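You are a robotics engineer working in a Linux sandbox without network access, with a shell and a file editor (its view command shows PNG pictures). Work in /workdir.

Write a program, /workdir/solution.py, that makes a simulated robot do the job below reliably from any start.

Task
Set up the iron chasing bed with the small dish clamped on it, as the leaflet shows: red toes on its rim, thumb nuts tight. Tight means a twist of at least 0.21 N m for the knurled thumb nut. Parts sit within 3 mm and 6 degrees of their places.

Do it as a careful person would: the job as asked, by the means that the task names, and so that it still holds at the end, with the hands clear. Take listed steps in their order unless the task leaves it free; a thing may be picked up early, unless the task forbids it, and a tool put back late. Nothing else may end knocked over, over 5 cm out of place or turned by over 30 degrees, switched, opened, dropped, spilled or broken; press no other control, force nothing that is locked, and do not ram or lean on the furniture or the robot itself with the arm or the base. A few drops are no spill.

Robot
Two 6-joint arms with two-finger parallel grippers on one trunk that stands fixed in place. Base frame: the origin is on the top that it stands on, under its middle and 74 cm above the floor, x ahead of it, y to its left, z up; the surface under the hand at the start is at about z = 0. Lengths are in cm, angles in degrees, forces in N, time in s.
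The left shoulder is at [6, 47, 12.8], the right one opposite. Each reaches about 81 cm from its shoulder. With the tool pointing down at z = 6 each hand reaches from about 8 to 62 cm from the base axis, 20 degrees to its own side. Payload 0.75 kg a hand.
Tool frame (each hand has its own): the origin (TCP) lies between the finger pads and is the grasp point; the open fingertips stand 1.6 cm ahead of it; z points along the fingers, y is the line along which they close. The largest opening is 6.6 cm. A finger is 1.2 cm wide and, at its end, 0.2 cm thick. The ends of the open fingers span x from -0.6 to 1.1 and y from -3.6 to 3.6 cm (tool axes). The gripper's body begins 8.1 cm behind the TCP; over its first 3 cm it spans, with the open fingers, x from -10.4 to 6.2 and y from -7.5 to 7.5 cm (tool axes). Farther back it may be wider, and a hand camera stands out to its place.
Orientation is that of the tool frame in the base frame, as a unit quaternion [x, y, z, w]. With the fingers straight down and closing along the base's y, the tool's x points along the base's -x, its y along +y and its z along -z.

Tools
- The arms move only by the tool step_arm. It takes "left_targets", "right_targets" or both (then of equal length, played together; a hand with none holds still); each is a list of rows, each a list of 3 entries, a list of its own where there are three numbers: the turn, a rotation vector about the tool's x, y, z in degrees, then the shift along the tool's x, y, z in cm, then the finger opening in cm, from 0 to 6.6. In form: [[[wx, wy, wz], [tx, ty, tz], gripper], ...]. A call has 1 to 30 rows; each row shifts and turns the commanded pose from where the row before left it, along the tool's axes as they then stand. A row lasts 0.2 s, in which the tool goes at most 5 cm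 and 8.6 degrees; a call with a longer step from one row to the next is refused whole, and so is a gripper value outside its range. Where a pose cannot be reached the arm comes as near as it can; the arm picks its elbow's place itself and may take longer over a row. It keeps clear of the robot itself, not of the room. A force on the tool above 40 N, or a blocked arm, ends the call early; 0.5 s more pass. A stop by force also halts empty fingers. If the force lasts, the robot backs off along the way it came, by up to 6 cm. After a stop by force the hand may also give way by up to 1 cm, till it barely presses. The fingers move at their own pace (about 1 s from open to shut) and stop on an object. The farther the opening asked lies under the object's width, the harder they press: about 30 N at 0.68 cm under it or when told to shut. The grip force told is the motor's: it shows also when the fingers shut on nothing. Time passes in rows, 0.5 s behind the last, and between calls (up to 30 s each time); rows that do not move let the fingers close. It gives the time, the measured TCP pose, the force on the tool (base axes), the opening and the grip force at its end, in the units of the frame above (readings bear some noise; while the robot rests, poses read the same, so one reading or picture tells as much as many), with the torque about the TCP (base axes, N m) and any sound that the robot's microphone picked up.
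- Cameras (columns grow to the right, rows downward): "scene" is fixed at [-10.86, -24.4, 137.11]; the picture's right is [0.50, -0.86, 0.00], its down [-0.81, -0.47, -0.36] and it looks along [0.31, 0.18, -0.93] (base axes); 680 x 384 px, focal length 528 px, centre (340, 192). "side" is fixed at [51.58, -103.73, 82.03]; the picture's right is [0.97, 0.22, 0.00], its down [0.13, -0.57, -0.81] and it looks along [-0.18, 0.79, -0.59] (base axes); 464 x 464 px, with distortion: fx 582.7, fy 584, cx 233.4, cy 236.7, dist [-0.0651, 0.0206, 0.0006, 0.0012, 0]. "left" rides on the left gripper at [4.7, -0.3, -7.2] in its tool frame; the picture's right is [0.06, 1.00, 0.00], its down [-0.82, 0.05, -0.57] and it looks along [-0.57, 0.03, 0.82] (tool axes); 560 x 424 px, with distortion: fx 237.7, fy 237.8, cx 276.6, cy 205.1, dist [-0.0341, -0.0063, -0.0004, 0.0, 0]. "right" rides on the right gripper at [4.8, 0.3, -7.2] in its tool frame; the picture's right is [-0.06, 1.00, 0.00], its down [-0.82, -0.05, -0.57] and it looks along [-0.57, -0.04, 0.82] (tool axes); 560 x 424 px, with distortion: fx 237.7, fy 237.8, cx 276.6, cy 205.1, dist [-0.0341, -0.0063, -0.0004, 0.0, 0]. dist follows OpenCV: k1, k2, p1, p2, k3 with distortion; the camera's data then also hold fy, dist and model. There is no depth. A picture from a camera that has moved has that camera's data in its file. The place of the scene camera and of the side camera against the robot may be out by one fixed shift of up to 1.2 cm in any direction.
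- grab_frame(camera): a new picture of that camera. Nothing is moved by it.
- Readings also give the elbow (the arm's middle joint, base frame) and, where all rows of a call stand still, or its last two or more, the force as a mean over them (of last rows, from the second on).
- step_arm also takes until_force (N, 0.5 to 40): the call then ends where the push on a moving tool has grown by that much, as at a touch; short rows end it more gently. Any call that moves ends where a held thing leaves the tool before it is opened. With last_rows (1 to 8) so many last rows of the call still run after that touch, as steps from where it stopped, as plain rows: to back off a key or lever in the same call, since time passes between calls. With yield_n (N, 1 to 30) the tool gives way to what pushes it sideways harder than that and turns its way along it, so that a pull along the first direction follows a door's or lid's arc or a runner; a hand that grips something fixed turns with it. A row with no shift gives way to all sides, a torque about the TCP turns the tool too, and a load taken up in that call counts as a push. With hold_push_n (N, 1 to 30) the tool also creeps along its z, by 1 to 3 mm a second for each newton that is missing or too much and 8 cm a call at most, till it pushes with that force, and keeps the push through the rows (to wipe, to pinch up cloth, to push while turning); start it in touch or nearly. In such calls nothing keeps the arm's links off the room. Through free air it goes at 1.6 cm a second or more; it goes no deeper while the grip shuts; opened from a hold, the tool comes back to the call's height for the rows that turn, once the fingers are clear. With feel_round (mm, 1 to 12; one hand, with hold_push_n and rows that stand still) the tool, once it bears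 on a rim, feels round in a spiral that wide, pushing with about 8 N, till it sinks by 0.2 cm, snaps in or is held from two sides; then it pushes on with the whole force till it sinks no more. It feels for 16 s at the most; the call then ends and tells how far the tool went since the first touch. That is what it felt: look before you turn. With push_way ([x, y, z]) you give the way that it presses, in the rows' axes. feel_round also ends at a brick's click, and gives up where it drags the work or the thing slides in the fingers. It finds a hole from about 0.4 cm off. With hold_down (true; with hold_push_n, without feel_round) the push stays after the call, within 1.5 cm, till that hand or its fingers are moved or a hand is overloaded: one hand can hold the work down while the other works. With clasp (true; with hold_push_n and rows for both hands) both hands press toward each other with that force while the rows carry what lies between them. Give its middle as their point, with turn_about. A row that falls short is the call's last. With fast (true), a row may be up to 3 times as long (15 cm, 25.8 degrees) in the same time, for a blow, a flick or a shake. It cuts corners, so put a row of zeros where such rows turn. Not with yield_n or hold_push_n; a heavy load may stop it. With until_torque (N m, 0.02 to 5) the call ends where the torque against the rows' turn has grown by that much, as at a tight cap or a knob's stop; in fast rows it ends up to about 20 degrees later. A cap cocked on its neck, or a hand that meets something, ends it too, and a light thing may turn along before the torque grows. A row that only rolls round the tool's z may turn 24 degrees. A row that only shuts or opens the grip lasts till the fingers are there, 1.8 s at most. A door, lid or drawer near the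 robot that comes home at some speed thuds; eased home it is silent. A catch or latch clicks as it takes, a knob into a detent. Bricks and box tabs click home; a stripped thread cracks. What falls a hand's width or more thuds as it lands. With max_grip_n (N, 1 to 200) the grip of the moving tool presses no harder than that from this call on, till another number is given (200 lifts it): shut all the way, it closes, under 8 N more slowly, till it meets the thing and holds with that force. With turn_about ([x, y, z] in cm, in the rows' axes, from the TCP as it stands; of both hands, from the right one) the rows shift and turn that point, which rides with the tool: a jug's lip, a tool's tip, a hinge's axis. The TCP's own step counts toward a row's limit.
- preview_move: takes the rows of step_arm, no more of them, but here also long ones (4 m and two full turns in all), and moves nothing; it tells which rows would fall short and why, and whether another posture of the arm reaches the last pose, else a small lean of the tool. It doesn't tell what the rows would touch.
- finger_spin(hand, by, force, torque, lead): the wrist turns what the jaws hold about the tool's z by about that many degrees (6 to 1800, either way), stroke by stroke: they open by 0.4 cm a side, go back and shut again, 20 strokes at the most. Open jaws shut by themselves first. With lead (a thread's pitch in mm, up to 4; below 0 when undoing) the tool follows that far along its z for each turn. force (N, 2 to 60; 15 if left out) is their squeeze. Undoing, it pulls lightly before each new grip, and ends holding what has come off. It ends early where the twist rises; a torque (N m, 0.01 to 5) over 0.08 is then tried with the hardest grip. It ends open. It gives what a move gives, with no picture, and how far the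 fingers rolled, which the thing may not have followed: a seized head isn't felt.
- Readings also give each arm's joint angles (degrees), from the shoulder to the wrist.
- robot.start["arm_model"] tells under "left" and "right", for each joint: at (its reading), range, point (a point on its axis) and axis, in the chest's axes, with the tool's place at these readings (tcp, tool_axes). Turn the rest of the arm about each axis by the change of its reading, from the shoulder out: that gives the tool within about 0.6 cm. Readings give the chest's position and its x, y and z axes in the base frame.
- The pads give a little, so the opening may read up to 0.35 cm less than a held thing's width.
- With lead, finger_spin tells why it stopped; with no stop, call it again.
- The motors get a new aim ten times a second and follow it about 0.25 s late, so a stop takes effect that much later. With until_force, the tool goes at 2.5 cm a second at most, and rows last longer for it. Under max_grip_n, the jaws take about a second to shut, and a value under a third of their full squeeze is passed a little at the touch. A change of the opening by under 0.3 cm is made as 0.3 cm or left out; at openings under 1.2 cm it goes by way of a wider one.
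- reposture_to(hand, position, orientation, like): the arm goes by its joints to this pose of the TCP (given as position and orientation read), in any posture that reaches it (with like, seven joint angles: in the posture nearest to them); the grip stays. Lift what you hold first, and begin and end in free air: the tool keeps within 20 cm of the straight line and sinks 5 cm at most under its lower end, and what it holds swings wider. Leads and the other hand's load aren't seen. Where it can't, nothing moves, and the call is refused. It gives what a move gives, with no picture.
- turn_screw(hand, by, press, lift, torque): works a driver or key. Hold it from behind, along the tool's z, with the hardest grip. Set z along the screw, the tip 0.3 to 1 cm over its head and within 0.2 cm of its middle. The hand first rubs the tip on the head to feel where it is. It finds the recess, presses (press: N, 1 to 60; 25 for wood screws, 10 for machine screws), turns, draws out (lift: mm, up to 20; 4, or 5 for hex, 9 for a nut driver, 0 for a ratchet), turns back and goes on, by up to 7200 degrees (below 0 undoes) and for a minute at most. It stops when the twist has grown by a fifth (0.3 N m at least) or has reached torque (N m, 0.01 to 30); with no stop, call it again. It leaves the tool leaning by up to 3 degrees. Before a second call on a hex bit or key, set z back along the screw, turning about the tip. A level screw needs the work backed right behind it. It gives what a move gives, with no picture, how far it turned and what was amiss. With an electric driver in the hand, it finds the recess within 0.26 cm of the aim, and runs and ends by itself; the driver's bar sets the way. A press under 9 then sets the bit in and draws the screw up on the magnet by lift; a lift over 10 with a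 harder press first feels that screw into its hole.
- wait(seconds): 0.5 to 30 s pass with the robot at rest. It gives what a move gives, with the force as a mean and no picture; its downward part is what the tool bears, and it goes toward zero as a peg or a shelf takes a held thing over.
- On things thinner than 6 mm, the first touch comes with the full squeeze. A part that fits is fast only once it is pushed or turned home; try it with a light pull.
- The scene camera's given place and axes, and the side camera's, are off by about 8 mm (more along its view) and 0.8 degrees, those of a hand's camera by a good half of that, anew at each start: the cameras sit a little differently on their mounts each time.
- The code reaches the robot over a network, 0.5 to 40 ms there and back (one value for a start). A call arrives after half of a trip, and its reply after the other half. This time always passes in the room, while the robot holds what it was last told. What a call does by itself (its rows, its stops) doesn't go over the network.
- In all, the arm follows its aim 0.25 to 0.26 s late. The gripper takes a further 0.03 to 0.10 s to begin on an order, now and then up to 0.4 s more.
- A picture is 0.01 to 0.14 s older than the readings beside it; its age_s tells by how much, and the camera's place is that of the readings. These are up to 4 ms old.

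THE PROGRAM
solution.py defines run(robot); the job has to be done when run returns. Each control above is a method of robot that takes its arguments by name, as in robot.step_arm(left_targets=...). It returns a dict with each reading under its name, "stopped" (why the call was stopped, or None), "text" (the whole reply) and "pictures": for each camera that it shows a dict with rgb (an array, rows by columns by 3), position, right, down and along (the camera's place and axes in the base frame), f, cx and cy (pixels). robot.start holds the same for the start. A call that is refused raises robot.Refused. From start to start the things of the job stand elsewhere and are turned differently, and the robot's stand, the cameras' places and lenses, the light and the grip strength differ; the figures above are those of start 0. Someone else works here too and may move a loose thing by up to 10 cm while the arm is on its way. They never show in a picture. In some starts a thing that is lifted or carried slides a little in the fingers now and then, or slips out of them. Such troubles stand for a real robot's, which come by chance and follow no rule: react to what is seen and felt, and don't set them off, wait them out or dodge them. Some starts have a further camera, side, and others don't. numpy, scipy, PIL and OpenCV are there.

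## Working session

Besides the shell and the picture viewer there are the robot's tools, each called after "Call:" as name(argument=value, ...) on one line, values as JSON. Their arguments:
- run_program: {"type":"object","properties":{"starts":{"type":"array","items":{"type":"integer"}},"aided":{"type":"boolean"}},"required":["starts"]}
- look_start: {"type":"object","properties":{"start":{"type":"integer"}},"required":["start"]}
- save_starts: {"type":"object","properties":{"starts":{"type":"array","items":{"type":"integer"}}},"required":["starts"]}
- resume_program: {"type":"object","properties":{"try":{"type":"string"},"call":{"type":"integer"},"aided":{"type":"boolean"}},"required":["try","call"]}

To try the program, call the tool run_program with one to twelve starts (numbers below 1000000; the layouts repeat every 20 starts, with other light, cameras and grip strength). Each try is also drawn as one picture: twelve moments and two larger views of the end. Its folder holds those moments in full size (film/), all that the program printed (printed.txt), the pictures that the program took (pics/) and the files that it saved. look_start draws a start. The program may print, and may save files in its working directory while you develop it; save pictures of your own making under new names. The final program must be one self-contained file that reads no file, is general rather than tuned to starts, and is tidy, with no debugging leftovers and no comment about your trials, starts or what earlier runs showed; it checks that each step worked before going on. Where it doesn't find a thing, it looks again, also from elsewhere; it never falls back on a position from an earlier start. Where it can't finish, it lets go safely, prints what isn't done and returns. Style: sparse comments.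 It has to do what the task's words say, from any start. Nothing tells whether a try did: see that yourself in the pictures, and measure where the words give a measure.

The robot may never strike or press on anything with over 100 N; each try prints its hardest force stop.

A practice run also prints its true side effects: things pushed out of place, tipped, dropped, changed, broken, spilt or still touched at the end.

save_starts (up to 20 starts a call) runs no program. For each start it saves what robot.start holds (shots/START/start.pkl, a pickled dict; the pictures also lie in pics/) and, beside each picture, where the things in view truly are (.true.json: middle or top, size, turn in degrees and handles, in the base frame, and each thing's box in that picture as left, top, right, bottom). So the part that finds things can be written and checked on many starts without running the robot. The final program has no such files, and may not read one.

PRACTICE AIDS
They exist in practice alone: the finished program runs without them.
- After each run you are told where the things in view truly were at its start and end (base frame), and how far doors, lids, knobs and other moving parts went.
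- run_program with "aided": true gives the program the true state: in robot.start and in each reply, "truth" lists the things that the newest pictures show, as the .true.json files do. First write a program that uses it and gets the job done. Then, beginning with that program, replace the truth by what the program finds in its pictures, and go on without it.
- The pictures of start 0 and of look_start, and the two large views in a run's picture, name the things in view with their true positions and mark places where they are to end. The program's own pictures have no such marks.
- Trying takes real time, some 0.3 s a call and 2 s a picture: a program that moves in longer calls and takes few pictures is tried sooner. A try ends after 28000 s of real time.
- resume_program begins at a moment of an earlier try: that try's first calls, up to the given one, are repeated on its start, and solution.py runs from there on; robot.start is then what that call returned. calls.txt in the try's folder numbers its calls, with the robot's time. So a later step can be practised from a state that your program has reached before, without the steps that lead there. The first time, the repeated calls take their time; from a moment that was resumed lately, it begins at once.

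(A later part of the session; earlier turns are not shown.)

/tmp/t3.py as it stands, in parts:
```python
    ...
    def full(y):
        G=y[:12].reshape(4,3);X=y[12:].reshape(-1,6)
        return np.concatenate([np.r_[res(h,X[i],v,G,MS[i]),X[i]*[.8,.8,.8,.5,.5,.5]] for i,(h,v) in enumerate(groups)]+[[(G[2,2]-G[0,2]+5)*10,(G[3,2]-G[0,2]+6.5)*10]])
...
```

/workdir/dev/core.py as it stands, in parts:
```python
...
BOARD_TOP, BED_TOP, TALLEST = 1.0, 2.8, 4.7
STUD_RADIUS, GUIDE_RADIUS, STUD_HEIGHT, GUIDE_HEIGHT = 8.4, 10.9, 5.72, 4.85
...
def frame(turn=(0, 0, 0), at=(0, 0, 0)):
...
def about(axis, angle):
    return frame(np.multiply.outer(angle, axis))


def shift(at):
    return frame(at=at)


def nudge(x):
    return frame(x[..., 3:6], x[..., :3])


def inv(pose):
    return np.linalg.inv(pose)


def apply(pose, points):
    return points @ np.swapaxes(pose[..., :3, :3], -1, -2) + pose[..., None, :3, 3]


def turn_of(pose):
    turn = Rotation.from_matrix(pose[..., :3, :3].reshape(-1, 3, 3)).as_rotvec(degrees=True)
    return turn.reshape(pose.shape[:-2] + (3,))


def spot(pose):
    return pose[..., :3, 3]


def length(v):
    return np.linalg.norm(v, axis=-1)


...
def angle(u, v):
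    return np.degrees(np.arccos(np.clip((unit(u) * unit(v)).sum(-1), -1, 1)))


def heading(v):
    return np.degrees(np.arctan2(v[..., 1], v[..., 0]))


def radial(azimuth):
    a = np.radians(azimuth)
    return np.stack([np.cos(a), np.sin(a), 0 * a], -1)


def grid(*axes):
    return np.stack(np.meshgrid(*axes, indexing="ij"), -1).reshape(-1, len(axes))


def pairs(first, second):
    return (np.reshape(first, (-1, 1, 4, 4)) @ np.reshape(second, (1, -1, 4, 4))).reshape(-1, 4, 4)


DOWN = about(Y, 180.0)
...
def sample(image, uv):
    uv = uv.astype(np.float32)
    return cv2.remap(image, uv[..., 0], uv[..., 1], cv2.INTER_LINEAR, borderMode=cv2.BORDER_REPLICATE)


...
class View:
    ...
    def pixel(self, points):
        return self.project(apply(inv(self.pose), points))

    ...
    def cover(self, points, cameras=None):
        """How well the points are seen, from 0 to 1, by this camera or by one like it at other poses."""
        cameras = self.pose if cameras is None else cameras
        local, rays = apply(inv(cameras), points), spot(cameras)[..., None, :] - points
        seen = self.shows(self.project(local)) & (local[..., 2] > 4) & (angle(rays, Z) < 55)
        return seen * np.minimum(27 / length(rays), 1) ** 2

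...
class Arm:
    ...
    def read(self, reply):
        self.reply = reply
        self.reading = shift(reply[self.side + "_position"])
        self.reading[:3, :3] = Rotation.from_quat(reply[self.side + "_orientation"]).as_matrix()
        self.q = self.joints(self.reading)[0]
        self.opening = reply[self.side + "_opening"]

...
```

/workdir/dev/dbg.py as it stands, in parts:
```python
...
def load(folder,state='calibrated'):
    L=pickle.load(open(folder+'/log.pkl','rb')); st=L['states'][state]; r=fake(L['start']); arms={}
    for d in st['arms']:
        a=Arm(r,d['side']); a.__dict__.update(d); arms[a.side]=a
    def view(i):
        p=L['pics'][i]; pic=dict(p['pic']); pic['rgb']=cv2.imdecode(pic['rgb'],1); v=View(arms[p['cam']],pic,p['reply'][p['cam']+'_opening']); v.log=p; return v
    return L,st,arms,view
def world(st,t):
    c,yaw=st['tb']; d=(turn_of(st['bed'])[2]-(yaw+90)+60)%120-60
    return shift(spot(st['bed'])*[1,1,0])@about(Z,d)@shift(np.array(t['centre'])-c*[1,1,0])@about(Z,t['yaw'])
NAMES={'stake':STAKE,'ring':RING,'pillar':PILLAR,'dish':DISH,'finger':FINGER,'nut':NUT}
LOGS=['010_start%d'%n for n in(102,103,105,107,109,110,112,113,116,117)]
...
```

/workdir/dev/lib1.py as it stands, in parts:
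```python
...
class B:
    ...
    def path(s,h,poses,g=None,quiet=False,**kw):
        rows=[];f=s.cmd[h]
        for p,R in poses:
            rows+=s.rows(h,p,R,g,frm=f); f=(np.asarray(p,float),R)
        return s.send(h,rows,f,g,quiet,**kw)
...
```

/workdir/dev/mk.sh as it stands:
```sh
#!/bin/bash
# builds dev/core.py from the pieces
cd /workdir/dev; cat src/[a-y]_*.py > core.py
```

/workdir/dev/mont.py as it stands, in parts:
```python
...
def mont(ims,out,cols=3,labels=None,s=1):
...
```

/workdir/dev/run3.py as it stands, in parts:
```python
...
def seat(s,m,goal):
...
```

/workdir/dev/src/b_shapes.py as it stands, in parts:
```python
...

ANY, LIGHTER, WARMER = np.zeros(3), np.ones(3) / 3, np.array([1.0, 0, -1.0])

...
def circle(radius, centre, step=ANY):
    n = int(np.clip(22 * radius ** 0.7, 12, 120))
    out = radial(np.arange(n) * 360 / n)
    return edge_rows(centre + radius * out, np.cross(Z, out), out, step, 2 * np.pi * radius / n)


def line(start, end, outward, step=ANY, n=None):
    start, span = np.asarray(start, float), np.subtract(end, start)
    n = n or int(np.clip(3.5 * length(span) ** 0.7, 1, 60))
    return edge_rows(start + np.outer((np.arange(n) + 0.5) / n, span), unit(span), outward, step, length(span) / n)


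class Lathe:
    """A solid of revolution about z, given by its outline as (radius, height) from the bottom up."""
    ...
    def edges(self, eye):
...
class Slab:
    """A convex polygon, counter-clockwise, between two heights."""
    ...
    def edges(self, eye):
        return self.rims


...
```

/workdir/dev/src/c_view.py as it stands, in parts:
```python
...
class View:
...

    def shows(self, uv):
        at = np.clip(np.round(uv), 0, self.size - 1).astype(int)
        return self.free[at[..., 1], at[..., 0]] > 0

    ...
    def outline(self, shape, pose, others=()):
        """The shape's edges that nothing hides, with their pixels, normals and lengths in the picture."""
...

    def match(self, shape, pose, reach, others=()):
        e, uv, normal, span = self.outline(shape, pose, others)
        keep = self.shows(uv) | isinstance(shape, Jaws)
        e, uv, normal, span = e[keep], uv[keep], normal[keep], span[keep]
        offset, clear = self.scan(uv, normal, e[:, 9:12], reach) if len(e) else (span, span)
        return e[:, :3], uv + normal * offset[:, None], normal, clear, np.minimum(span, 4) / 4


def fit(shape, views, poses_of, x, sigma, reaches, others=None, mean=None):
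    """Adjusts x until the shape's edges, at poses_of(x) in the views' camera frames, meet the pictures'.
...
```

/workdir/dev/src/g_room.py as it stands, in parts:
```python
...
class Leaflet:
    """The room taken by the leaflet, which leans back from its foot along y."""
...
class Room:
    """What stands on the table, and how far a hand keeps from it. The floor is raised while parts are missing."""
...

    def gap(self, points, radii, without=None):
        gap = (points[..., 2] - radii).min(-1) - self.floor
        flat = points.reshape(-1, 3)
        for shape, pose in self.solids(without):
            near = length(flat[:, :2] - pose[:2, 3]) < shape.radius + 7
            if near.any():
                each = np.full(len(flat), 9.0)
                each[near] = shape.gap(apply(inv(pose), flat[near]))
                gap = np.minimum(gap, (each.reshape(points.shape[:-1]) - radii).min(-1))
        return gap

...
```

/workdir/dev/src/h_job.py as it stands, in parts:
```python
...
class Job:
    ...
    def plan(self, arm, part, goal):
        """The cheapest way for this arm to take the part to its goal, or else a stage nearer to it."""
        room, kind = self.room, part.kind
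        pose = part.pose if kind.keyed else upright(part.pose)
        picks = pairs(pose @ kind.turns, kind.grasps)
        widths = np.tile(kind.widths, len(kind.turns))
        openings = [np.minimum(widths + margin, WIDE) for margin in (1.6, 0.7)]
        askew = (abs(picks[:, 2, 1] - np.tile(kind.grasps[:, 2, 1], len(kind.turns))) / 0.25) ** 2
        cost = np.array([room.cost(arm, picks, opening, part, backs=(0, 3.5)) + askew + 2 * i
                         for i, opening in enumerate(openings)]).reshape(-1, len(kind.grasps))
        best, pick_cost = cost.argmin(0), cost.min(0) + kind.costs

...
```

```bash
cd /workdir; cat /tmp/s1.py; cat dev/mont.py; ls -t /tmp/*.png | head; python3 - <<'E'
import pickle
L=pickle.load(open('runs/010_start102/log.pkl','rb'))
for t in L['start']['truth']: print(t)
print(L['states'].keys(), [(k,v['n']) for k,v in L['states'].items()])
print([(p['n'],p['tag'],p['cam']) for p in L['pics']])
E
cat runs/010_start102/printed.txt
```

```text
import sys; sys.path.insert(0,'/workdir/dev')
from dbg import *
ims=[]
for f in LOGS[0::2]:
    L,st,arms,view=load('/workdir/runs/'+f,'recal'); n=L['states']['surveyed']['n']; vs=[view(i) for i,p in enumerate(L['pics']) if p['n']<=n]
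    xs,ys=np.arange(62,3,-.2),np.arange(54,-50,-.2); P=grid(xs,ys,[1.6]).reshape(len(xs),len(ys),3)
    C=[];W=[]
    for v in vs:
        C.append(np.log(sample(v.image,v.pixel(P))+10)-(v.arm.grey-v.arm.grey.mean())); W.append(v.cover(P.reshape(-1,3)).reshape(P.shape[:2])**2)
    C=np.array(C);W=np.array(W)[...,None]; M=(C*W).sum(0)/(W.sum(0)+1e-6)
    ims.append(np.clip(np.exp(M)-10,0,255).astype(np.uint8))
    F=np.dstack([(M[...,0]-M[...,1])*400,(M[...,1]-(M[...,0]+M[...,2])/2)*700+60,(M[...,0]-M[...,2])*150]); 
    ims+= [np.clip(F[...,i],0,255).astype(np.uint8) for i in(0,1)]
mont(ims,'/tmp/m.png',3)
import sys,pickle,numpy as np,cv2
def mont(ims,out,cols=3,labels=None,s=1):
    h,w=max(i.shape[0] for i in ims),max(i.shape[1] for i in ims)
    rows=(len(ims)+cols-1)//cols
    W=np.zeros((rows*h,cols*w,3),np.uint8)
    for j,i in enumerate(ims):
        i=np.ascontiguousarray(i).copy()
        if i.ndim==2: i=np.dstack([i]*3)
        if labels: cv2.putText(i,str(labels[j]),(4,14),0,0.5,(0,255,255),1)
        W[(j//cols)*h:(j//cols)*h+i.shape[0],(j%cols)*w:(j%cols)*w+i.shape[1]]=i
    if s!=1: W=cv2.resize(W,None,fx=s,fy=s,interpolation=cv2.INTER_CUBIC if s>1 else cv2.INTER_AREA)
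    cv2.imwrite(out,W[...,::-1])
/tmp/m.png
/tmp/m2.png
/tmp/m_005_start4_right.png
/tmp/m_005_start4_left.png
/tmp/m_005_start2_right.png
/tmp/m_005_start2_left.png
/tmp/m18.png
/tmp/m12.png
/tmp/m6.png
/tmp/m0.png
{'name': 'iron chasing bed', 'centre': [31.0, 2.5, 4.7], 'size': [24.4, 24.4, 7.5], 'yaw': -90.0, 'tilt': 0, 'foot_top_z': [1.0, 8.5]}
{'name': 'round steel stake', 'centre': [42.6, -36.5, 1.5], 'size': [4.4, 4.4, 1.6], 'yaw': 67.0, 'tilt': 22, 'foot_top_z': [-0.3, 3.2]}
{'name': 'wooden backing ring', 'centre': [39.5, -18.0, 1.8], 'size': [9.0, 8.8, 1.6], 'yaw': -90.0, 'tilt': 0, 'foot_top_z': [1.0, 2.6]}
{'name': 'small scribed dish', 'centre': [27.3, 32.2, 2.0], 'size': [14.6, 14.6, 2.0], 'yaw': -100.0, 'tilt': 0, 'foot_top_z': [1.0, 3.0]}
{'name': 'clamp pillar', 'centre': [14.4, 11.7, 1.8], 'size': [2.0, 2.0, 3.6], 'yaw': 155.0, 'tilt': 0, 'foot_top_z': [0.0, 3.7]}
{'name': 'red-toed clamp finger', 'centre': [27.4, -20.0, 1.5], 'size': [5.7, 2.0, 0.9], 'yaw': 163.0, 'tilt': 0, 'foot_top_z': [1.0, 1.9]}
{'name': 'clamp pillar', 'centre': [12.5, -1.6, 0.9], 'size': [2.0, 2.0, 3.6], 'yaw': 94.0, 'tilt': 90, 'foot_top_z': [-0.4, 2.2]}
{'name': 'red-toed clamp finger', 'centre': [46.9, -29.4, 0.9], 'size': [5.7, 2.0, 0.9], 'yaw': -90.0, 'tilt': 34, 'foot_top_z': [0.0, 1.9]}
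{'name': 'clamp pillar', 'centre': [14.6, 25.9, 1.8], 'size': [2.0, 2.0, 3.6], 'yaw': 95.0, 'tilt': 0, 'foot_top_z': [0.0, 3.7]}
{'name': 'red-toed clamp finger', 'centre': [32.5, -29.0, 1.5], 'size': [5.7, 2.0, 0.9], 'yaw': 88.0, 'tilt': 0, 'foot_top_z': [1.0, 1.9]}
{'name': 'knurled thumb nut', 'centre': [19.7, -22.6, 1.9], 'size': [2.8, 2.8, 1.7], 'yaw': 105.0, 'tilt': 0, 'foot_top_z': [1.0, 2.7]}
{'name': 'knurled thumb nut', 'centre': [18.1, -36.9, 1.3], 'size': [2.8, 2.8, 1.7], 'yaw': 179.0, 'tilt': 90, 'foot_top_z': [-0.5, 3.1]}
{'name': 'knurled thumb nut', 'centre': [12.8, -15.5, 0.9], 'size': [2.8, 2.8, 1.7], 'yaw': 62.0, 'tilt': 0, 'foot_top_z': [0.0, 1.7]}
{'name': 'beige felt board', 'centre': [31.0, 2.5, 0.5], 'size': [76.0, 30.0, 1.0], 'yaw': -90.0, 'tilt': 0, 'foot_top_z': [0.0, 1.0]}
{'name': 'leaflet', 'centre': [57.9, 4.0, 13.3], 'size': [42.0, 19.3, 26.5], 'yaw': -90.0, 'tilt': 0, 'foot_top_z': [0.0, 26.5]}
dict_keys(['calibrated', 'surveyed', 'oracle', 'end', 'recal']) [('calibrated', 44), ('surveyed', 64), ('oracle', 66), ('end', 115), ('recal', 44)]
[(3, '', 'left'), (5, '', 'left'), (7, '', 'left'), (9, '', 'left'), (11, '', 'left'), (13, '', 'left'), (15, '', 'left'), (17, '', 'left'), (19, '', 'left'), (21, '', 'left'), (25, '', 'left'), (28, '', 'right'), (30, '', 'right'), (32, '', 'right'), (34, '', 'right'), (36, '', 'right'), (39, '', 'right'), (42, '', 'right'), (44, '', 'right'), (47, 'survey', 'left'), (49, 'survey', 'left'), (51, 'survey', 'left'), (53, 'survey', 'left'), (55, 'survey', 'left'), (58, 'survey', 'right'), (60, 'survey', 'right'), (62, 'survey', 'right'), (64, 'survey', 'right'), (66, 'survey', 'scene'), (68, 'inspect thumb nut', 'right'), (70, 'inspect thumb nut', 'right'), (72, 'inspect stake', 'right'), (74, 'inspect stake',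 'right'), (76, 'inspect clamp finger', 'right'), (78, 'inspect clamp finger', 'right'), (80, 'inspect clamp finger', 'right'), (82, 'inspect clamp finger', 'right'), (84, 'inspect thumb nut', 'right'), (86, 'inspect thumb nut', 'right'), (88, 'inspect clamp finger', 'right'), (90, 'inspect clamp finger', 'right'), (92, 'inspect ring', 'right'), (94, 'inspect ring', 'right'), (96, 'inspect thumb nut', 'right'), (98, 'inspect thumb nut', 'right'), (101, 'inspect pillar', 'left'), (103, 'inspect pillar', 'left'), (105, 'inspect pillar', 'left'), (107, 'inspect pillar', 'left'), (109, 'inspect pillar', 'left'), (111, 'inspect pillar', 'left'), (113, 'inspect dish', 'left'), (115, 'inspect dish', 'left')]
calibrated left 0.62 [ 0.1  -0.46 -0.47 -1.43 -3.36  3.09 -0.05  0.12 -0.02 -0.1   0.54  0.    0.02  0.16 -0.04 -0.4 ] [31.91  2.45  2.8 ] -0.4
calibrated right 0.64 [-0.21  0.32  0.06 -1.03 -0.75  1.28  0.24  0.15  0.14  0.1  -0.26 -0.02  0.06  0.2  -0.15 -0.35] [31.91  2.45  2.8 ] -0.4
== calibrated call 44 cpu 4
survey views 9
== surveyed call 64 cpu 5
== oracle call 66 cpu 5
== end call 115 cpu 7
```

View /workdir/runs/010_start102/film.png

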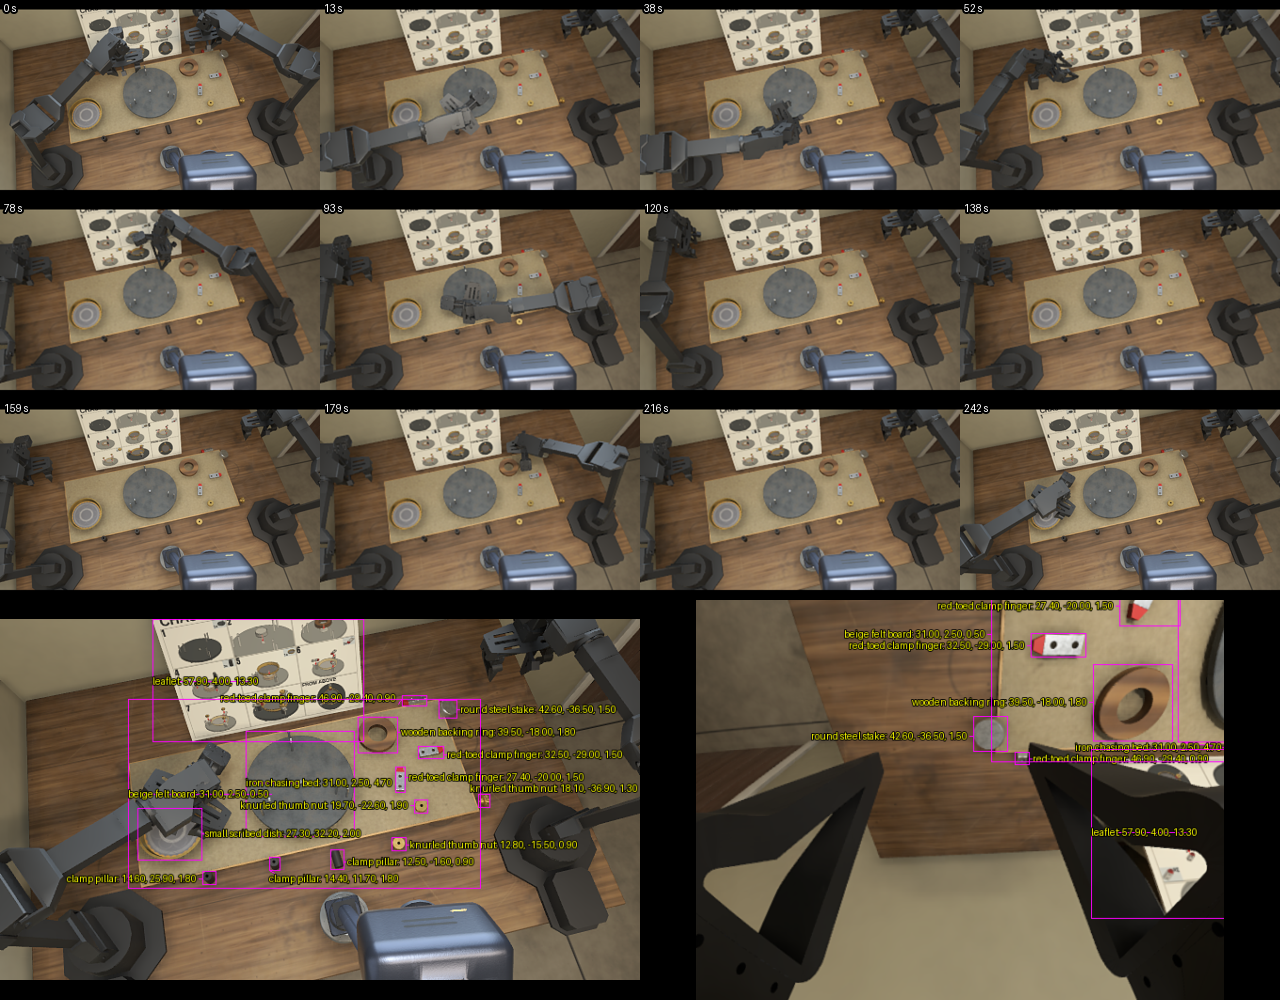

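```bash
cd /workdir; cat > /tmp/s2.py <<'E'
import sys; sys.path.insert(0,'/workdir/dev')
from dbg import *
ims=[]
for f in LOGS:
    L,st,arms,view=load('/workdir/runs/'+f,'recal'); n=L['states']['surveyed']['n']; vs=[view(i) for i,p in enumerate(L['pics']) if p['n']<=n]
    xs,ys=np.arange(62,3,-.2),np.arange(54,-50,-.2); P=grid(xs,ys,[1.6]).reshape(len(xs),len(ys),3)
    C=[];W=[]
    for v in vs:
        C.append(np.log(sample(v.image,v.pixel(P))+10)-(v.arm.grey-v.arm.grey.mean())); W.append(v.cover(P.reshape(-1,3)).reshape(P.shape[:2])**2)
    C=np.array(C);W=np.array(W)[...,None]; M=(C*W).sum(0)/(W.sum(0)+1e-6)
    ims.append(np.clip(np.exp(M)-10,0,255).astype(np.uint8))
mont(ims,'/tmp/m.png',3,labels=LOGS)
E
time python3 /tmp/s2.py
```

```text
real	0m15.099s
user	0m24.953s
sys	0m1.580s
```

View /tmp/m.png

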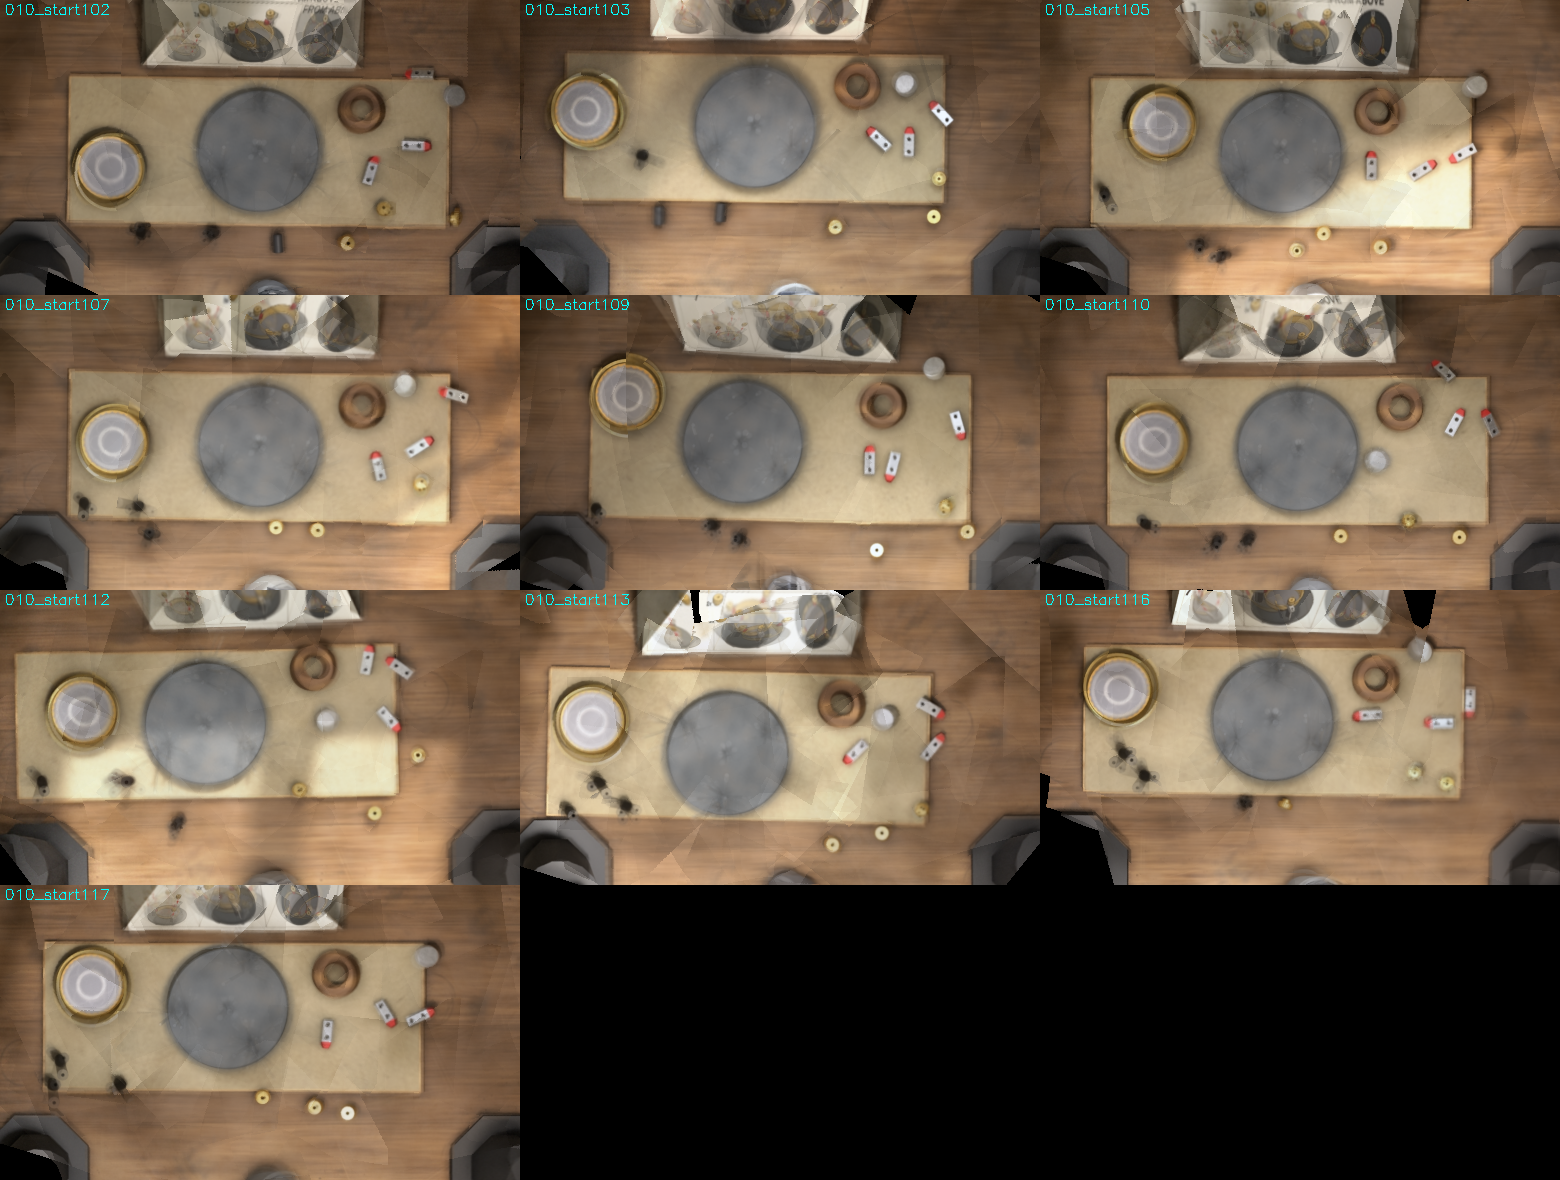

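```bash
cd /workdir; cat > dev/src/gg_find.py <<'E'


# ---------------------------------------------------------------- finding things

class Chart:
    """The table from above, blended from views, in log colours against the bed's grey."""
    CELL = 0.2

    def __init__(self, views, room, lift):
        self.points = grid(np.arange(-4, 72, self.CELL), np.arange(-58, 58, self.CELL), [0.0]).reshape(380, 580, 3)
        self.points[..., 2] = cv2.GaussianBlur(room.ground(self.points), (0, 0), 6) + lift
        colour, weight = np.zeros(self.points.shape), np.full(self.points.shape[:2], 1e-6)
        for view in views:
            w = cv2.resize(view.cover(self.points[1::4, 1::4].reshape(-1, 3)).reshape(95, 145), (580, 380)) ** 3
            colour += w[..., None] * view.colour(self.points)
            weight += w
        self.colour, self.seen = np.float32(colour / weight[..., None]), weight > 0.003

    def at(self, image, points):
        cell = np.clip(np.round((points - self.points[0, 0])[..., :2] / self.CELL), 0, (379, 579)).astype(int)
        return image[cell[..., 0], cell[..., 1]]

    def border(self, edges, guess, spans):
        """The pose near the guess at which wood lies outside the edges and something paler inside."""
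        wood = np.where(self.seen, self.colour @ REDDER, np.nan)
        for margin, share in ((0.9, 1.0), (0.4, 0.15)):
            steps = grid(*[np.linspace(-s * share, s * share, n) for s, n in zip(spans, (25, 31, 13))])
            poses = guess @ frame(np.outer(steps[:, 2], Z), steps * [1, 1, 0])
            outside, inside = (self.at(wood, apply(poses, edges[:, :3] + s * edges[:, 6:9])) for s in (margin, -margin))
            score = np.nan_to_num(np.clip(outside - inside, -0.1, 0.2)).mean(1)
            guess = poses[score.argmax()]
        return guess, score.max()

    def blobs(self, cue, inner, outer):
        """How far the cue within the inner radii stands out from nearly all sides at the outer radius."""
        n = int(outer / self.CELL) + 4
        cells = grid(*[np.arange(-n, n + 1) * self.CELL] * 2).reshape(2 * n + 1, 2 * n + 1, 2)
        r, sector = length(cells), np.round(heading(cells) / 45) % 8
        bands = [(r >= inner[0]) & (r <= inner[1])] + [(abs(r - outer) < 0.45) & (sector == i) for i in range(8)]
        tone = np.float32(self.colour @ cue)
        centre, *around = [cv2.filter2D(tone, -1, np.float32(band / band.sum())) for band in bands]
        return (centre - np.sort(around, 0)[-3]) * cv2.erode(np.uint8(self.seen), np.ones((9, 9)))

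    def peaks(self, kind, allowed):
        """The likeliest places of a kind of part, best first."""
        score = np.max([self.blobs(*cue) for cue in kind.cues], 0) * allowed
        while score.max() > 1:
            peak = self.points.reshape(-1, 3)[score.argmax()]
            yield peak, score.max()
            score[length((self.points - peak)[..., :2]) < max(0.7 * kind.shape.radius, 1.6)] = 0


def refit(shape, views, pose, reaches, sigma, others=None):
    cameras = inv(np.array([view.pose for view in views]))
    x, share, amount, _ = fit(shape, views, lambda x: cameras @ (pose @ nudge(x))[:, None], np.zeros(6),
                              np.repeat(sigma, 3), reaches, others)
    return pose @ nudge(x), share, amount


def best_views(views, point, count):
    """Up to count views that show the point well, from different sides."""
    around = point + np.vstack([2 * radial(np.arange(0, 360, 60)), 2 * Z])
    worth = np.array([view.cover(around).min() * 30 / length(spot(view.pose) - point) for view in views])
    rays, chosen = np.array([spot(view.pose) - point for view in views]), []
    while len(chosen) < count and worth.max() > 0.1:
        chosen.append(views[worth.argmax()])
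        worth = worth * np.minimum(angle(rays, rays[worth.argmax()]) / 25, 1)
    return chosen


def lie_of(kind, views, room, point, others=None):
    """Tries every way in which the part could lie with its mark near the point; gives the best pose and its share."""
    offsets = grid(*[np.linspace(-1.2, 1.2, 9)] * 2, [0.0])
    tries = []
    for lie in kind.lies:
        middles = (point - lie[:3, :3] @ kind.mark) * [1, 1, 0] + offsets
        hull = middles[:, None] + apply(lie, kind.shape.hull)
        middles[:, 2] = (room.ground(hull) - hull[..., 2]).max(1)
        found, total = sum(view.sweep(kind.shape, lie, middles) for view in views)
        tries.append(((found / (total + 3)).max(), shift(middles[(found / (total + 3)).argmax()]) @ lie))
    tries.sort(key=lambda t: -t[0])
    scale = np.mean([30 / length(spot(view.pose) - point) for view in views])
    fits = [refit(kind.shape, views, pose, (3 * scale, 2 * scale, 2, 2), (0.4, 10), others) for _, pose in tries[:8]]
    pose, share, _ = max(fits, key=lambda f: f[1])
    return pose, share
E
python3 - <<'E'
import re
p='/workdir/dev/src/c_view.py'; s=open(p).read()
s=s.replace('''    def shows(self, uv):''','''    def colour(self, points):
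        return np.log(sample(self.image, self.pixel(points)) + 10) - self.arm.grey

    def shows(self, uv):''')
s=s.replace('''    def match(self, shape, pose, reach, others=()):''','''    def sweep(self, shape, lie, middles):
        """The amount of edge found, and looked for, with the shape moved to each of these places."""
        middle = middles[len(middles) // 2]
        e, uv, normal, span = self.outline(shape, inv(self.pose) @ shift(middle) @ lie)
        if not len(e):
            return np.zeros((2, len(middles)))
        uv = uv + (self.pixel(middles) - self.pixel(middle[None]))[:, None]
        normal = normal * max(0.15 * self.f[0] / length(spot(self.pose) - middle), 1.3)
        change = np.log((sample(self.image, uv + normal) + 25) / (sample(self.image, uv - normal) + 25))
        contrast = np.where(e[:, 9:12].any(1), np.maximum((change * e[:, 9:12]).sum(-1), 0), length(change) / 1.6)
        weight = self.shows(uv) * np.minimum(span, 4) / 4
        return np.array([(weight * contrast ** 2 / (contrast ** 2 + 0.15 ** 2)).sum(1), weight.sum(1)])

    def match(self, shape, pose, reach, others=()):''')
open(p,'w').write(s)
p='/workdir/dev/src/b_shapes.py'; s=open(p).read()
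s=s.replace('''ANY, LIGHTER, WARMER = np.zeros(3), np.ones(3) / 3, np.array([1.0, 0, -1.0])''','''ANY, LIGHTER, WARMER, REDDER, BRASSIER = np.array([[0, 0, 0], [1 / 3] * 3, [1, 0, -1], [1, -1, 0], [-0.5, 1, -0.5]])''')
open(p,'w').write(s)
p='/workdir/dev/src/g_room.py'; s=open(p).read()
s=s.replace('''    def gap(self, points, radii, without=None):''','''    def ground(self, points):
        """The height of what a part would come to lie on."""
        height = BED_TOP * (length((points - spot(self.bed))[..., :2]) < 12.1)
        if self.board is not None:
            height = np.maximum(height, BOARD_TOP * (abs(apply(inv(self.board), points)[..., :2]) < (15, 38)).all(-1))
        for part in self.parts:
            if part.placed and part.kind.deck is not None:
                over = length((points - spot(part.pose))[..., :2]) < part.shape.radius
                height = np.maximum(height, over * (part.pose[2, 3] + part.kind.deck))
        return height

    def gap(self, points, radii, without=None):''')
open(p,'w').write(s)
E
cat > dev/src/f_parts.py <<'E'


# ---------------------------------------------------------------- parts

def tilted(*tilts):
    """Orientations of a round part whose axis leans by these angles, in all directions."""
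    return np.vstack([about(Z, np.linspace(0, 360, 1 + int(15 * np.sin(np.radians(t))), endpoint=False)) @ about(Y, t)
                      for t in np.array(tilts, float)])


class Kind:
    """A kind of part. Its origin is its middle and z points up once it is assembled.

    It meets what it goes over at entry, and is let go at drop, above its seat. Cues are the colours and
    radii by which its mark stands out, lies the ways it may rest, deck the height of what lies on it.
    """

    def __init__(self, name, shape, holds, cues, lies, entry, drop=0.0, deck=None, flips=False, mark=(0, 0, 0)):
        self.name, self.shape, self.cues, self.lies = name, shape, cues, lies
        self.entry, self.drop, self.deck, self.mark = entry, drop, deck, np.array(mark, float)
        self.round = isinstance(shape, Lathe)
        self.turns = about(Z, np.arange(0, 360, 15.0) if self.round else [0.0])
        if flips:
            self.turns = pairs(self.turns, about(X, [0.0, 180.0]))
        # A grasp is the tool's pose on the part; holds give the frame between the pads, width and depths.
        pitches = np.r_[0, [s * p for p in (3, 6, 10, 15, *np.arange(22.5, 136, 7.5)) for s in (1, -1)]]
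        self.grasps, self.widths, self.costs = map(np.array, zip(*[
            (hold @ DOWN @ about(Y, pitch) @ shift([-ahead, 0, -depth]), width, cost + 0.5 * i)
            for hold, width, ahead, depths, cost in holds for i, depth in enumerate(depths) for pitch in pitches]))


def both_ways(hold, *rest):
    return [(hold @ about(Z, turn), *rest) for turn in (0, 180)]


STUD_HOLE = 0.55
STAKE = Kind("stake", Lathe([(2.2, -0.8), (2.2, 0.4), (2.05, 0.8)], [(2.05, 0.8), (2.2, -0.8)]),
             holds=[(shift(-0.1 * Z), 4.4, 0.25, (0.8, 1.15, 1.45), 0)],
             cues=[(-WARMER / 0.1, (0, 1.9), 3.2), (LIGHTER / 0.1, (0, 1.9), 3.2)],
             lies=tilted(0, 14, 27, 45), entry=1.2, deck=0.8)
RING = Kind("ring", Lathe([(4.46, -0.8), (4.46, 0.8)], [(r, z) for r in (4.46, 2.27) for z in (-0.8, 0.8)], bore=2.27),
            holds=both_ways(shift([0, 3.37, 0.45]), 2.2, 0.3, (1.2,), 0),
            cues=[(REDDER / 0.03, (2.6, 4.2), 5.5), (LIGHTER / 0.06, (2.6, 4.2), 5.0), (-LIGHTER / 0.06, (2.6, 4.2), 6.0)],
            lies=tilted(0, 9, 20), entry=1.6, drop=0.9, deck=0.8, flips=True)
PILLAR = Kind("pillar", Lathe([(1.0, -1.8), (1.0, 1.8)], [(r, z, step) for r, step in ((0.98, ANY), (0.32, LIGHTER))
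                                                         for z in (-1.8, 1.8)], step=LIGHTER),
              holds=[(shift(0.8 * Z), 2.0, 0.25, (0.5, 0.9, 1.25), 0), (shift(0 * Z), 2.0, 0.25, (0.9, 1.25), 1)],
              cues=[(-LIGHTER / 0.15, (0, 0.9), 2.6)],
              lies=tilted(0, 20, 70, 90), entry=STUD_HEIGHT, flips=True)
DISH = Kind("dish", Lathe([(6.4, -1.0), (7.33, 0.65), (7.33, 1.0)], [(7.35, 1.0), (6.83, 1.0), (6.44, -1.0)], bore=6.6),
            holds=both_ways(shift([0, 6.8, 0.3]) @ about(X, -12), 0.6, 0.3, (0.8, 1.1), 0),
            cues=[(-WARMER / 0.1, (0, 4.8), 6.6)],
            lies=tilted(0, 6, 13), entry=2.0, deck=-0.85)
FINGER = Kind("clamp finger", Slab(
    [(-2.85, -0.99), (1.68, -0.99), (2.85, -0.5), (2.85, 0.5), (1.68, 0.99), (-2.85, 0.99)], -0.45, 0.45,
    [circle(0.37, np.array([x, 0, z]), LIGHTER) for x in (STUD_HOLE, STUD_HOLE - 2.5) for z in (-0.45, 0.45)]
    + [line((1.68, -1, z), (1.68, 1, z), X, WARMER) for z in (-0.45, 0.45)]),
    holds=both_ways(shift(-0.6 * X), 2.0, 0.3, (1.3, 1.5), 0) + both_ways(about(Z, 90), 5.7, 0.3, (1.3, 1.5), 4),
    cues=[(REDDER / 0.08, (0, 0.6), 1.6)], mark=(2.25, 0, 0),
    lies=pairs(about(Z, np.arange(0, 360, 12.0)), frame([[0, 0, 0], [0, 15, 0], [0, -15, 0], [30, 0, 0], [-30, 0, 0], [90, 0, 0]])),
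    entry=STUD_HEIGHT - 3.6, flips=True)
NUT = Kind("thumb nut", Lathe([(0.77, -0.85), (0.77, -0.39), (1.39, -0.16), (1.39, 0.75), (1.31, 0.85)],
                              [(1.31, 0.85), (1.39, -0.16), (0.77, -0.85), (0.77, -0.39), (0.33, 0.85, LIGHTER),
                               (0.33, -0.85, LIGHTER)]),
           holds=[(shift(0.33 * Z), 2.78, 0.05, (1.05, 1.3, 1.5), 0)],
           cues=[(BRASSIER / 0.025, (0.4, 1.2), 2.2), (LIGHTER / 0.15, (0.4, 1.2), 2.2)],
           lies=tilted(0, 18, 45, 70, 90, 135, 160, 180), entry=STUD_HEIGHT - 4.5)
KINDS = {DISH: 1, FINGER: 3, RING: 1, STAKE: 1, PILLAR: 3, NUT: 3}
BOARD = Slab([(-15, -38), (15, -38), (15, 38), (-15, 38)], 0, BOARD_TOP)


class Part:
    def __init__(self, kind, pose):
        self.kind, self.shape, self.pose, self.placed = kind, kind.shape, pose, False


def upright(pose):
    """The pose of a round part, turned about its axis so that its y is level."""
    axis = pose[:3, 2]
    return shift(spot(pose)) @ about(Z, heading(axis)) @ about(Y, angle(axis, Z))
E
sed -i 's/kind.keyed/(not kind.round)/g' dev/src/h_job.py; dev/mk.sh
cat > /tmp/f1.py <<'E'
import sys; sys.path.insert(0,'/workdir/dev')
from dbg import *
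import itertools
for f in (LOGS[int(sys.argv[1])::2]):
    L,st,arms,view=load('/workdir/runs/'+f,'recal'); n=L['states']['surveyed']['n']; vs=[view(i) for i,p in enumerate(L['pics']) if p['n']<=n]
    T=[t for p in L['pics'] if p['n']<=n for t in p['truth']][::-1]; U=[]
    for t in T+L['start']['truth']:
        if not any(u['name']==t['name'] and length(np.subtract(u['centre'],t['centre']))<1 for u in U): U.append(t)
    room=Room(list(arms.values())); room.bed=st['bed']; t0=time.time()
    ch=Chart(vs,room,0.7); b=spot(room.bed)*[1,1,0]
    room.board,sb=ch.border(BOARD.rims[BOARD.rims[:,2]>0],shift(b),(8,12,6))
    lf,sl=ch.border(line(-21*Y,21*Y,-X),shift(b+[21,-3,0]),(8,14,8))
    tb=[world(st,t) for t in U if 'board' in t['name']]; tl=[world(st,t) for t in U if 'leaf' in t['name']]
    print(f,'board',round(sb,3),(spot(room.board)-spot(tb[0]))[:2] if tb else None,round(turn_of(room.board)[2]-turn_of(tb[0])[2]-90,1) if tb else None,'leaflet',round(sl,3),(spot(lf)-spot(tl[0]))[:2] if tl else None,round(turn_of(lf)[2]-turn_of(tl[0])[2]-90,1) if tl else None,round(time.time()-t0,1))
    room.leaflet=lf; ch=Chart(vs,room,1.3)
    P=ch.points*[1,1,0]+Z; allowed=(Leaflet().gap(apply(inv(lf),P))>1)
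    for s,pose in room.fixed: allowed&=s.gap(apply(inv(pose),P))>0
    for k in KINDS:
        out=[]
        for p,sc in itertools.islice(ch.peaks(k,allowed),KINDS[k]+4):
            near=min(U,key=lambda t:length((spot(world(st,t))-p)[:2])+9*('board' in t['name'])); d=length((spot(world(st,near))-p)[:2])
            out.append(f'{sc:.1f}'+(f'*{d:.1f}' if NAMES.get(near['name'].split()[-1]) is k and d<3 else ':'+near['name'].split()[-1]+f'{d:.0f}'))
        print('  ',k.name,*out)
E
(python3 /tmp/f1.py 0 > /tmp/o0 2>&1 & python3 /tmp/f1.py 1 > /tmp/o1 2>&1; wait); cat /tmp/o0 /tmp/o1
```

```text
Traceback (most recent call last):
  File "/tmp/f1.py", line 10, in <module>
    ch=Chart(vs,room,0.7); b=spot(room.bed)*[1,1,0]
       ^^^^^
NameError: name 'Chart' is not defined. Did you mean: 'Part'?
Traceback (most recent call last):
  File "/tmp/f1.py", line 10, in <module>
    ch=Chart(vs,room,0.7); b=spot(room.bed)*[1,1,0]
       ^^^^^
NameError: name 'Chart' is not defined. Did you mean: 'Part'?
```

```bash
cd /workdir; mv dev/src/h_job.py dev/src/j_job.py; mv dev/src/gg_find.py dev/src/h_find.py; dev/mk.sh; export OMP_NUM_THREADS=1 OPENBLAS_NUM_THREADS=1; (python3 /tmp/f1.py 0 > /tmp/o0 2>&1 & python3 /tmp/f1.py 1 > /tmp/o1 2>&1; wait); cat /tmp/o0 /tmp/o1
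```

```text
010_start102 board 0.08 [0.21 0.36] -0.0 leaflet 0.189 [-9.83 -0.14] -0.4 1.0
   dish 5.7*0.4 2.2:stake35 1.9:finger24 1.6:stake3 1.5:leaflet35
   clamp finger 10.7*2.1 8.3*2.0 7.1*2.5 2.5:dish32 2.0:nut29 1.3:dish6 1.2:dish7
   ring 6.8*1.8 5.8*1.7 4.8:pillar3 4.7:stake35 4.6:pillar3
   stake 4.3:leaflet33 4.2:leaflet35 4.0:leaflet32 3.8:leaflet36 3.1:dish11
   pillar 5.5:dish8 5.4*0.2 5.3*0.3 5.0:pillar18 4.9:dish8 4.6:dish8 3.9:ring13
   thumb nut 5.2*0.2 4.9*0.4 3.9*0.2 2.7:dish7 2.5:ring3 2.4:finger1 2.4:dish7
010_start105 board 0.11 [-0.1  -0.24] -0.5 leaflet 0.19 [-9.88 -0.1 ] 0.0 0.8
   dish 6.2*0.3 2.2:stake37 1.9:stake30 1.9:dish36 1.9:finger8
   clamp finger 9.4*2.3 6.6*2.4 6.2*2.2 1.2:dish7 1.2:dish7 1.1:finger33 1.1:ring8
   ring 6.3:pillar3 5.3:stake29 4.9:pillar15 4.8:stake36 4.7:stake6
   stake 5.2*0.3 3.9:dish11 3.4:pillar4 2.9:finger35 2.4:finger1
   pillar 6.6:dish8 6.1:dish8 5.8*0.1 5.4:dish8 4.8:dish7 4.7*0.1 4.1:dish7
   thumb nut 3.4*0.3 3.2:finger35 2.9:dish7 2.8*0.6 2.8:dish7 2.7:dish7 2.6:dish7
010_start109 board 0.079 [0.01 0.29] 0.0 leaflet 0.175 [-9.9   0.35] -0.0 0.8
   dish 6.5*0.2 2.2:dish31 2.1:stake25 2.0:dish33 1.8:dish5
   clamp finger 8.8*2.2 7.1*2.5 6.9*2.8 1.4:dish7 1.3:dish7 1.3:dish7 1.3:dish7
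   ring 5.8*1.6 5.5:pillar3 4.2:stake3 4.2:stake26 4.1:ring7
   stake 4.1:dish30 4.1*0.4 4.0:dish30 4.0:dish30 3.7:dish31
   pillar 5.5*0.4 4.7*0.1 4.5:dish8 4.1*0.5 4.0:dish8 4.0:ring1 3.9:dish30
   thumb nut 3.8:dish6 3.8:dish7 3.8*0.2 3.7:dish7 3.5:dish7 3.5:dish7 3.4*0.2
010_start112 board 0.121 [ 0.   -0.24] 0.1 leaflet 0.173 [-9.71  0.16] 1.3 0.8
   dish 5.5*1.0 2.0:finger25 1.7:dish35 1.4:pillar8 1.2:finger22
   clamp finger 8.7*2.6 6.8*2.2 6.4*2.8 1.7:dish6 1.5:nut25 1.3:dish6 1.3:dish6
   ring 4.1:ring5 3.8:dish33 3.8:finger36 3.8:pillar5 3.8:nut37
   stake 3.9:pillar4 3.2:finger1 3.2:nut35 3.1*0.3 2.6:pillar4
   pillar 7.5*0.6 6.1*0.1 5.5*0.3 3.9:dish8 3.7*2.2 3.5*1.1 3.2:dish8
   thumb nut 4.6*0.6 4.3*0.9 3.4*0.3 3.0:dish7 2.8:finger1 2.7:nut35 2.5:dish6
010_start116 board 0.084 [ 0.1  -0.24] -0.3 leaflet 0.195 [-9.95  0.48] 0.4 0.8
   dish 7.0*0.3 1.7:stake31 1.6:stake11 1.2:stake3 1.1:finger32
   clamp finger 7.2*2.5 4.9*2.3 4.5*2.8 1.9:dish6 1.8:dish6 1.3:dish6 1.1:finger32
   ring 5.0:pillar3 4.8:pillar15 4.3*0.2 4.0:dish29 3.9:pillar4
   stake 2.7*0.7 2.7:finger1 2.6:finger1 2.3:ring14 2.2:ring7
   pillar 8.0*0.1 7.1*0.3 5.4*0.4 5.1:pillar16 4.5*1.8 4.0:dish6 4.0:stake3
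   thumb nut 4.0:dish7 3.5*0.3 3.4:dish7 3.4:dish7 3.3:dish7 3.3*0.3 3.2:dish7
010_start103 board 0.078 [-0.1   0.24] 0.3 leaflet 0.179 [-9.93  0.1 ] 0.3 1.0
   dish 6.3*0.4 1.8:finger43 1.7:stake2 1.7:finger38 1.3:finger29
   clamp finger 8.4*2.3 7.8*2.5 6.8*2.5 1.8:dish6 1.6:nut25 1.5:dish6 1.4:dish6
   ring 7.7:nut37 5.4:stake24 5.1:finger39 4.6*0.5 4.5:finger37
   stake 5.9*0.3 4.1:nut31 3.9:nut32 3.8:finger1 2.6:ring13
   pillar 6.8*0.1 4.0:pillar27 3.8:dish6 3.3:dish7 3.0:dish6 2.8*1.6 2.6:dish6
   thumb nut 6.0*0.4 4.5:dish6 4.3:dish6 4.1*0.2 3.6:finger2 3.6:dish7 3.6:nut32
010_start107 board 0.09 [-0.   -0.12] -0.4 leaflet 0.185 [-9.94  0.26] -0.1 0.8
   dish 6.1*0.3 4.4:finger36 3.4:finger34 2.0:dish40 2.0:stake2
   clamp finger 10.2*2.3 7.0*2.5 5.1*2.2 1.4:nut38 1.3*2.7 1.2:dish6 1.2:dish6
   ring 5.8:finger36 4.7*1.6 4.6:finger32 4.2*2.4 4.0:finger35
   stake 4.6*0.3 4.3:dish41 4.2:leaflet39 4.2:finger30 4.2:dish40
   pillar 6.8*0.6 6.0*0.2 4.1*0.0 3.5:dish8 3.3:ring5 3.1:finger2 2.8:ring5
   thumb nut 4.0:dish7 3.9:finger2 3.7*0.3 3.4:dish7 3.2:dish7 3.2:dish7 2.9:dish7
010_start110 board 0.086 [0.1  0.24] 0.0 leaflet 0.182 [-9.92 -0.62] 0.2 0.8
   dish 6.5*0.4 2.0:leaflet38 1.9:dish45 1.8:finger26 1.6:finger25
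   clamp finger 11.9*2.0 9.3*2.1 8.9*2.2 1.5:nut31 1.5:nut28 1.4:dish7 1.4:dish6
   ring 5.6:pillar3 5.5*1.6 4.5:dish45 4.3:finger26 4.1:pillar3
   stake 3.3:nut32 3.0*0.1 2.8:dish41 2.7:finger1 2.5:ring7
   pillar 5.9*0.3 5.4*0.1 4.8*0.4 3.9:dish8 3.0*1.8 2.9:dish7 2.7:dish8
   thumb nut 4.2*0.4 4.2*0.2 4.1*0.4 3.2:dish7 2.5:dish7 2.5:dish7 2.4*1.3
010_start113 board 0.095 [-0.01  0.06] 0.8 leaflet 0.197 [-9.88  0.03] -0.2 0.8
   dish 5.1*0.8 2.3:leaflet31 2.1:dish36 2.1:leaflet32 1.8:dish30
   clamp finger 8.5*2.4 7.7*2.5 6.4*2.5 2.3:pillar17 1.6:pillar6 1.5:dish6 1.4:dish6
   ring 7.0:nut14 6.1:dish30 5.5:pillar4 4.7*2.4 4.4:dish34
   stake 3.6:dish11 3.5*0.2 2.9:dish10 2.8:finger37 2.5:pillar3
   pillar 7.9*0.0 7.3*0.1 4.8*1.3 4.7*1.6 4.4:dish8 4.3:dish8 3.9:dish7
   thumb nut 3.8:dish6 3.6*0.0 3.2:dish6 3.2*0.5 3.1:pillar3 2.9*0.1 2.7:pillar6
010_start117 board 0.081 [ 0.07 -0.17] -0.1 leaflet 0.193 [-9.93  0.32] 0.2 0.9
   dish 6.0*0.4 1.7:stake33 1.5:dish5 1.4:stake28 1.2:stake29
   clamp finger 8.2*2.1 8.1*2.4 7.1*2.4 2.0:dish6 1.4:dish7 1.3:finger30 1.2*2.7
   ring 5.9*2.0 3.9*1.9 3.9:finger40 3.7:bed12 3.6:dish17
   stake 3.5*0.2 2.9:dish10 2.8:ring7 2.7:finger2 2.5:pillar3
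   pillar 7.4*0.4 5.7*0.7 4.6*0.3 3.9:stake3 3.6:dish7 3.6:dish6 3.4:dish8
   thumb nut 4.3*0.3 4.0:dish7 3.9*0.2 3.8*0.4 3.4:dish6 3.2:dish7 2.9:dish7
```

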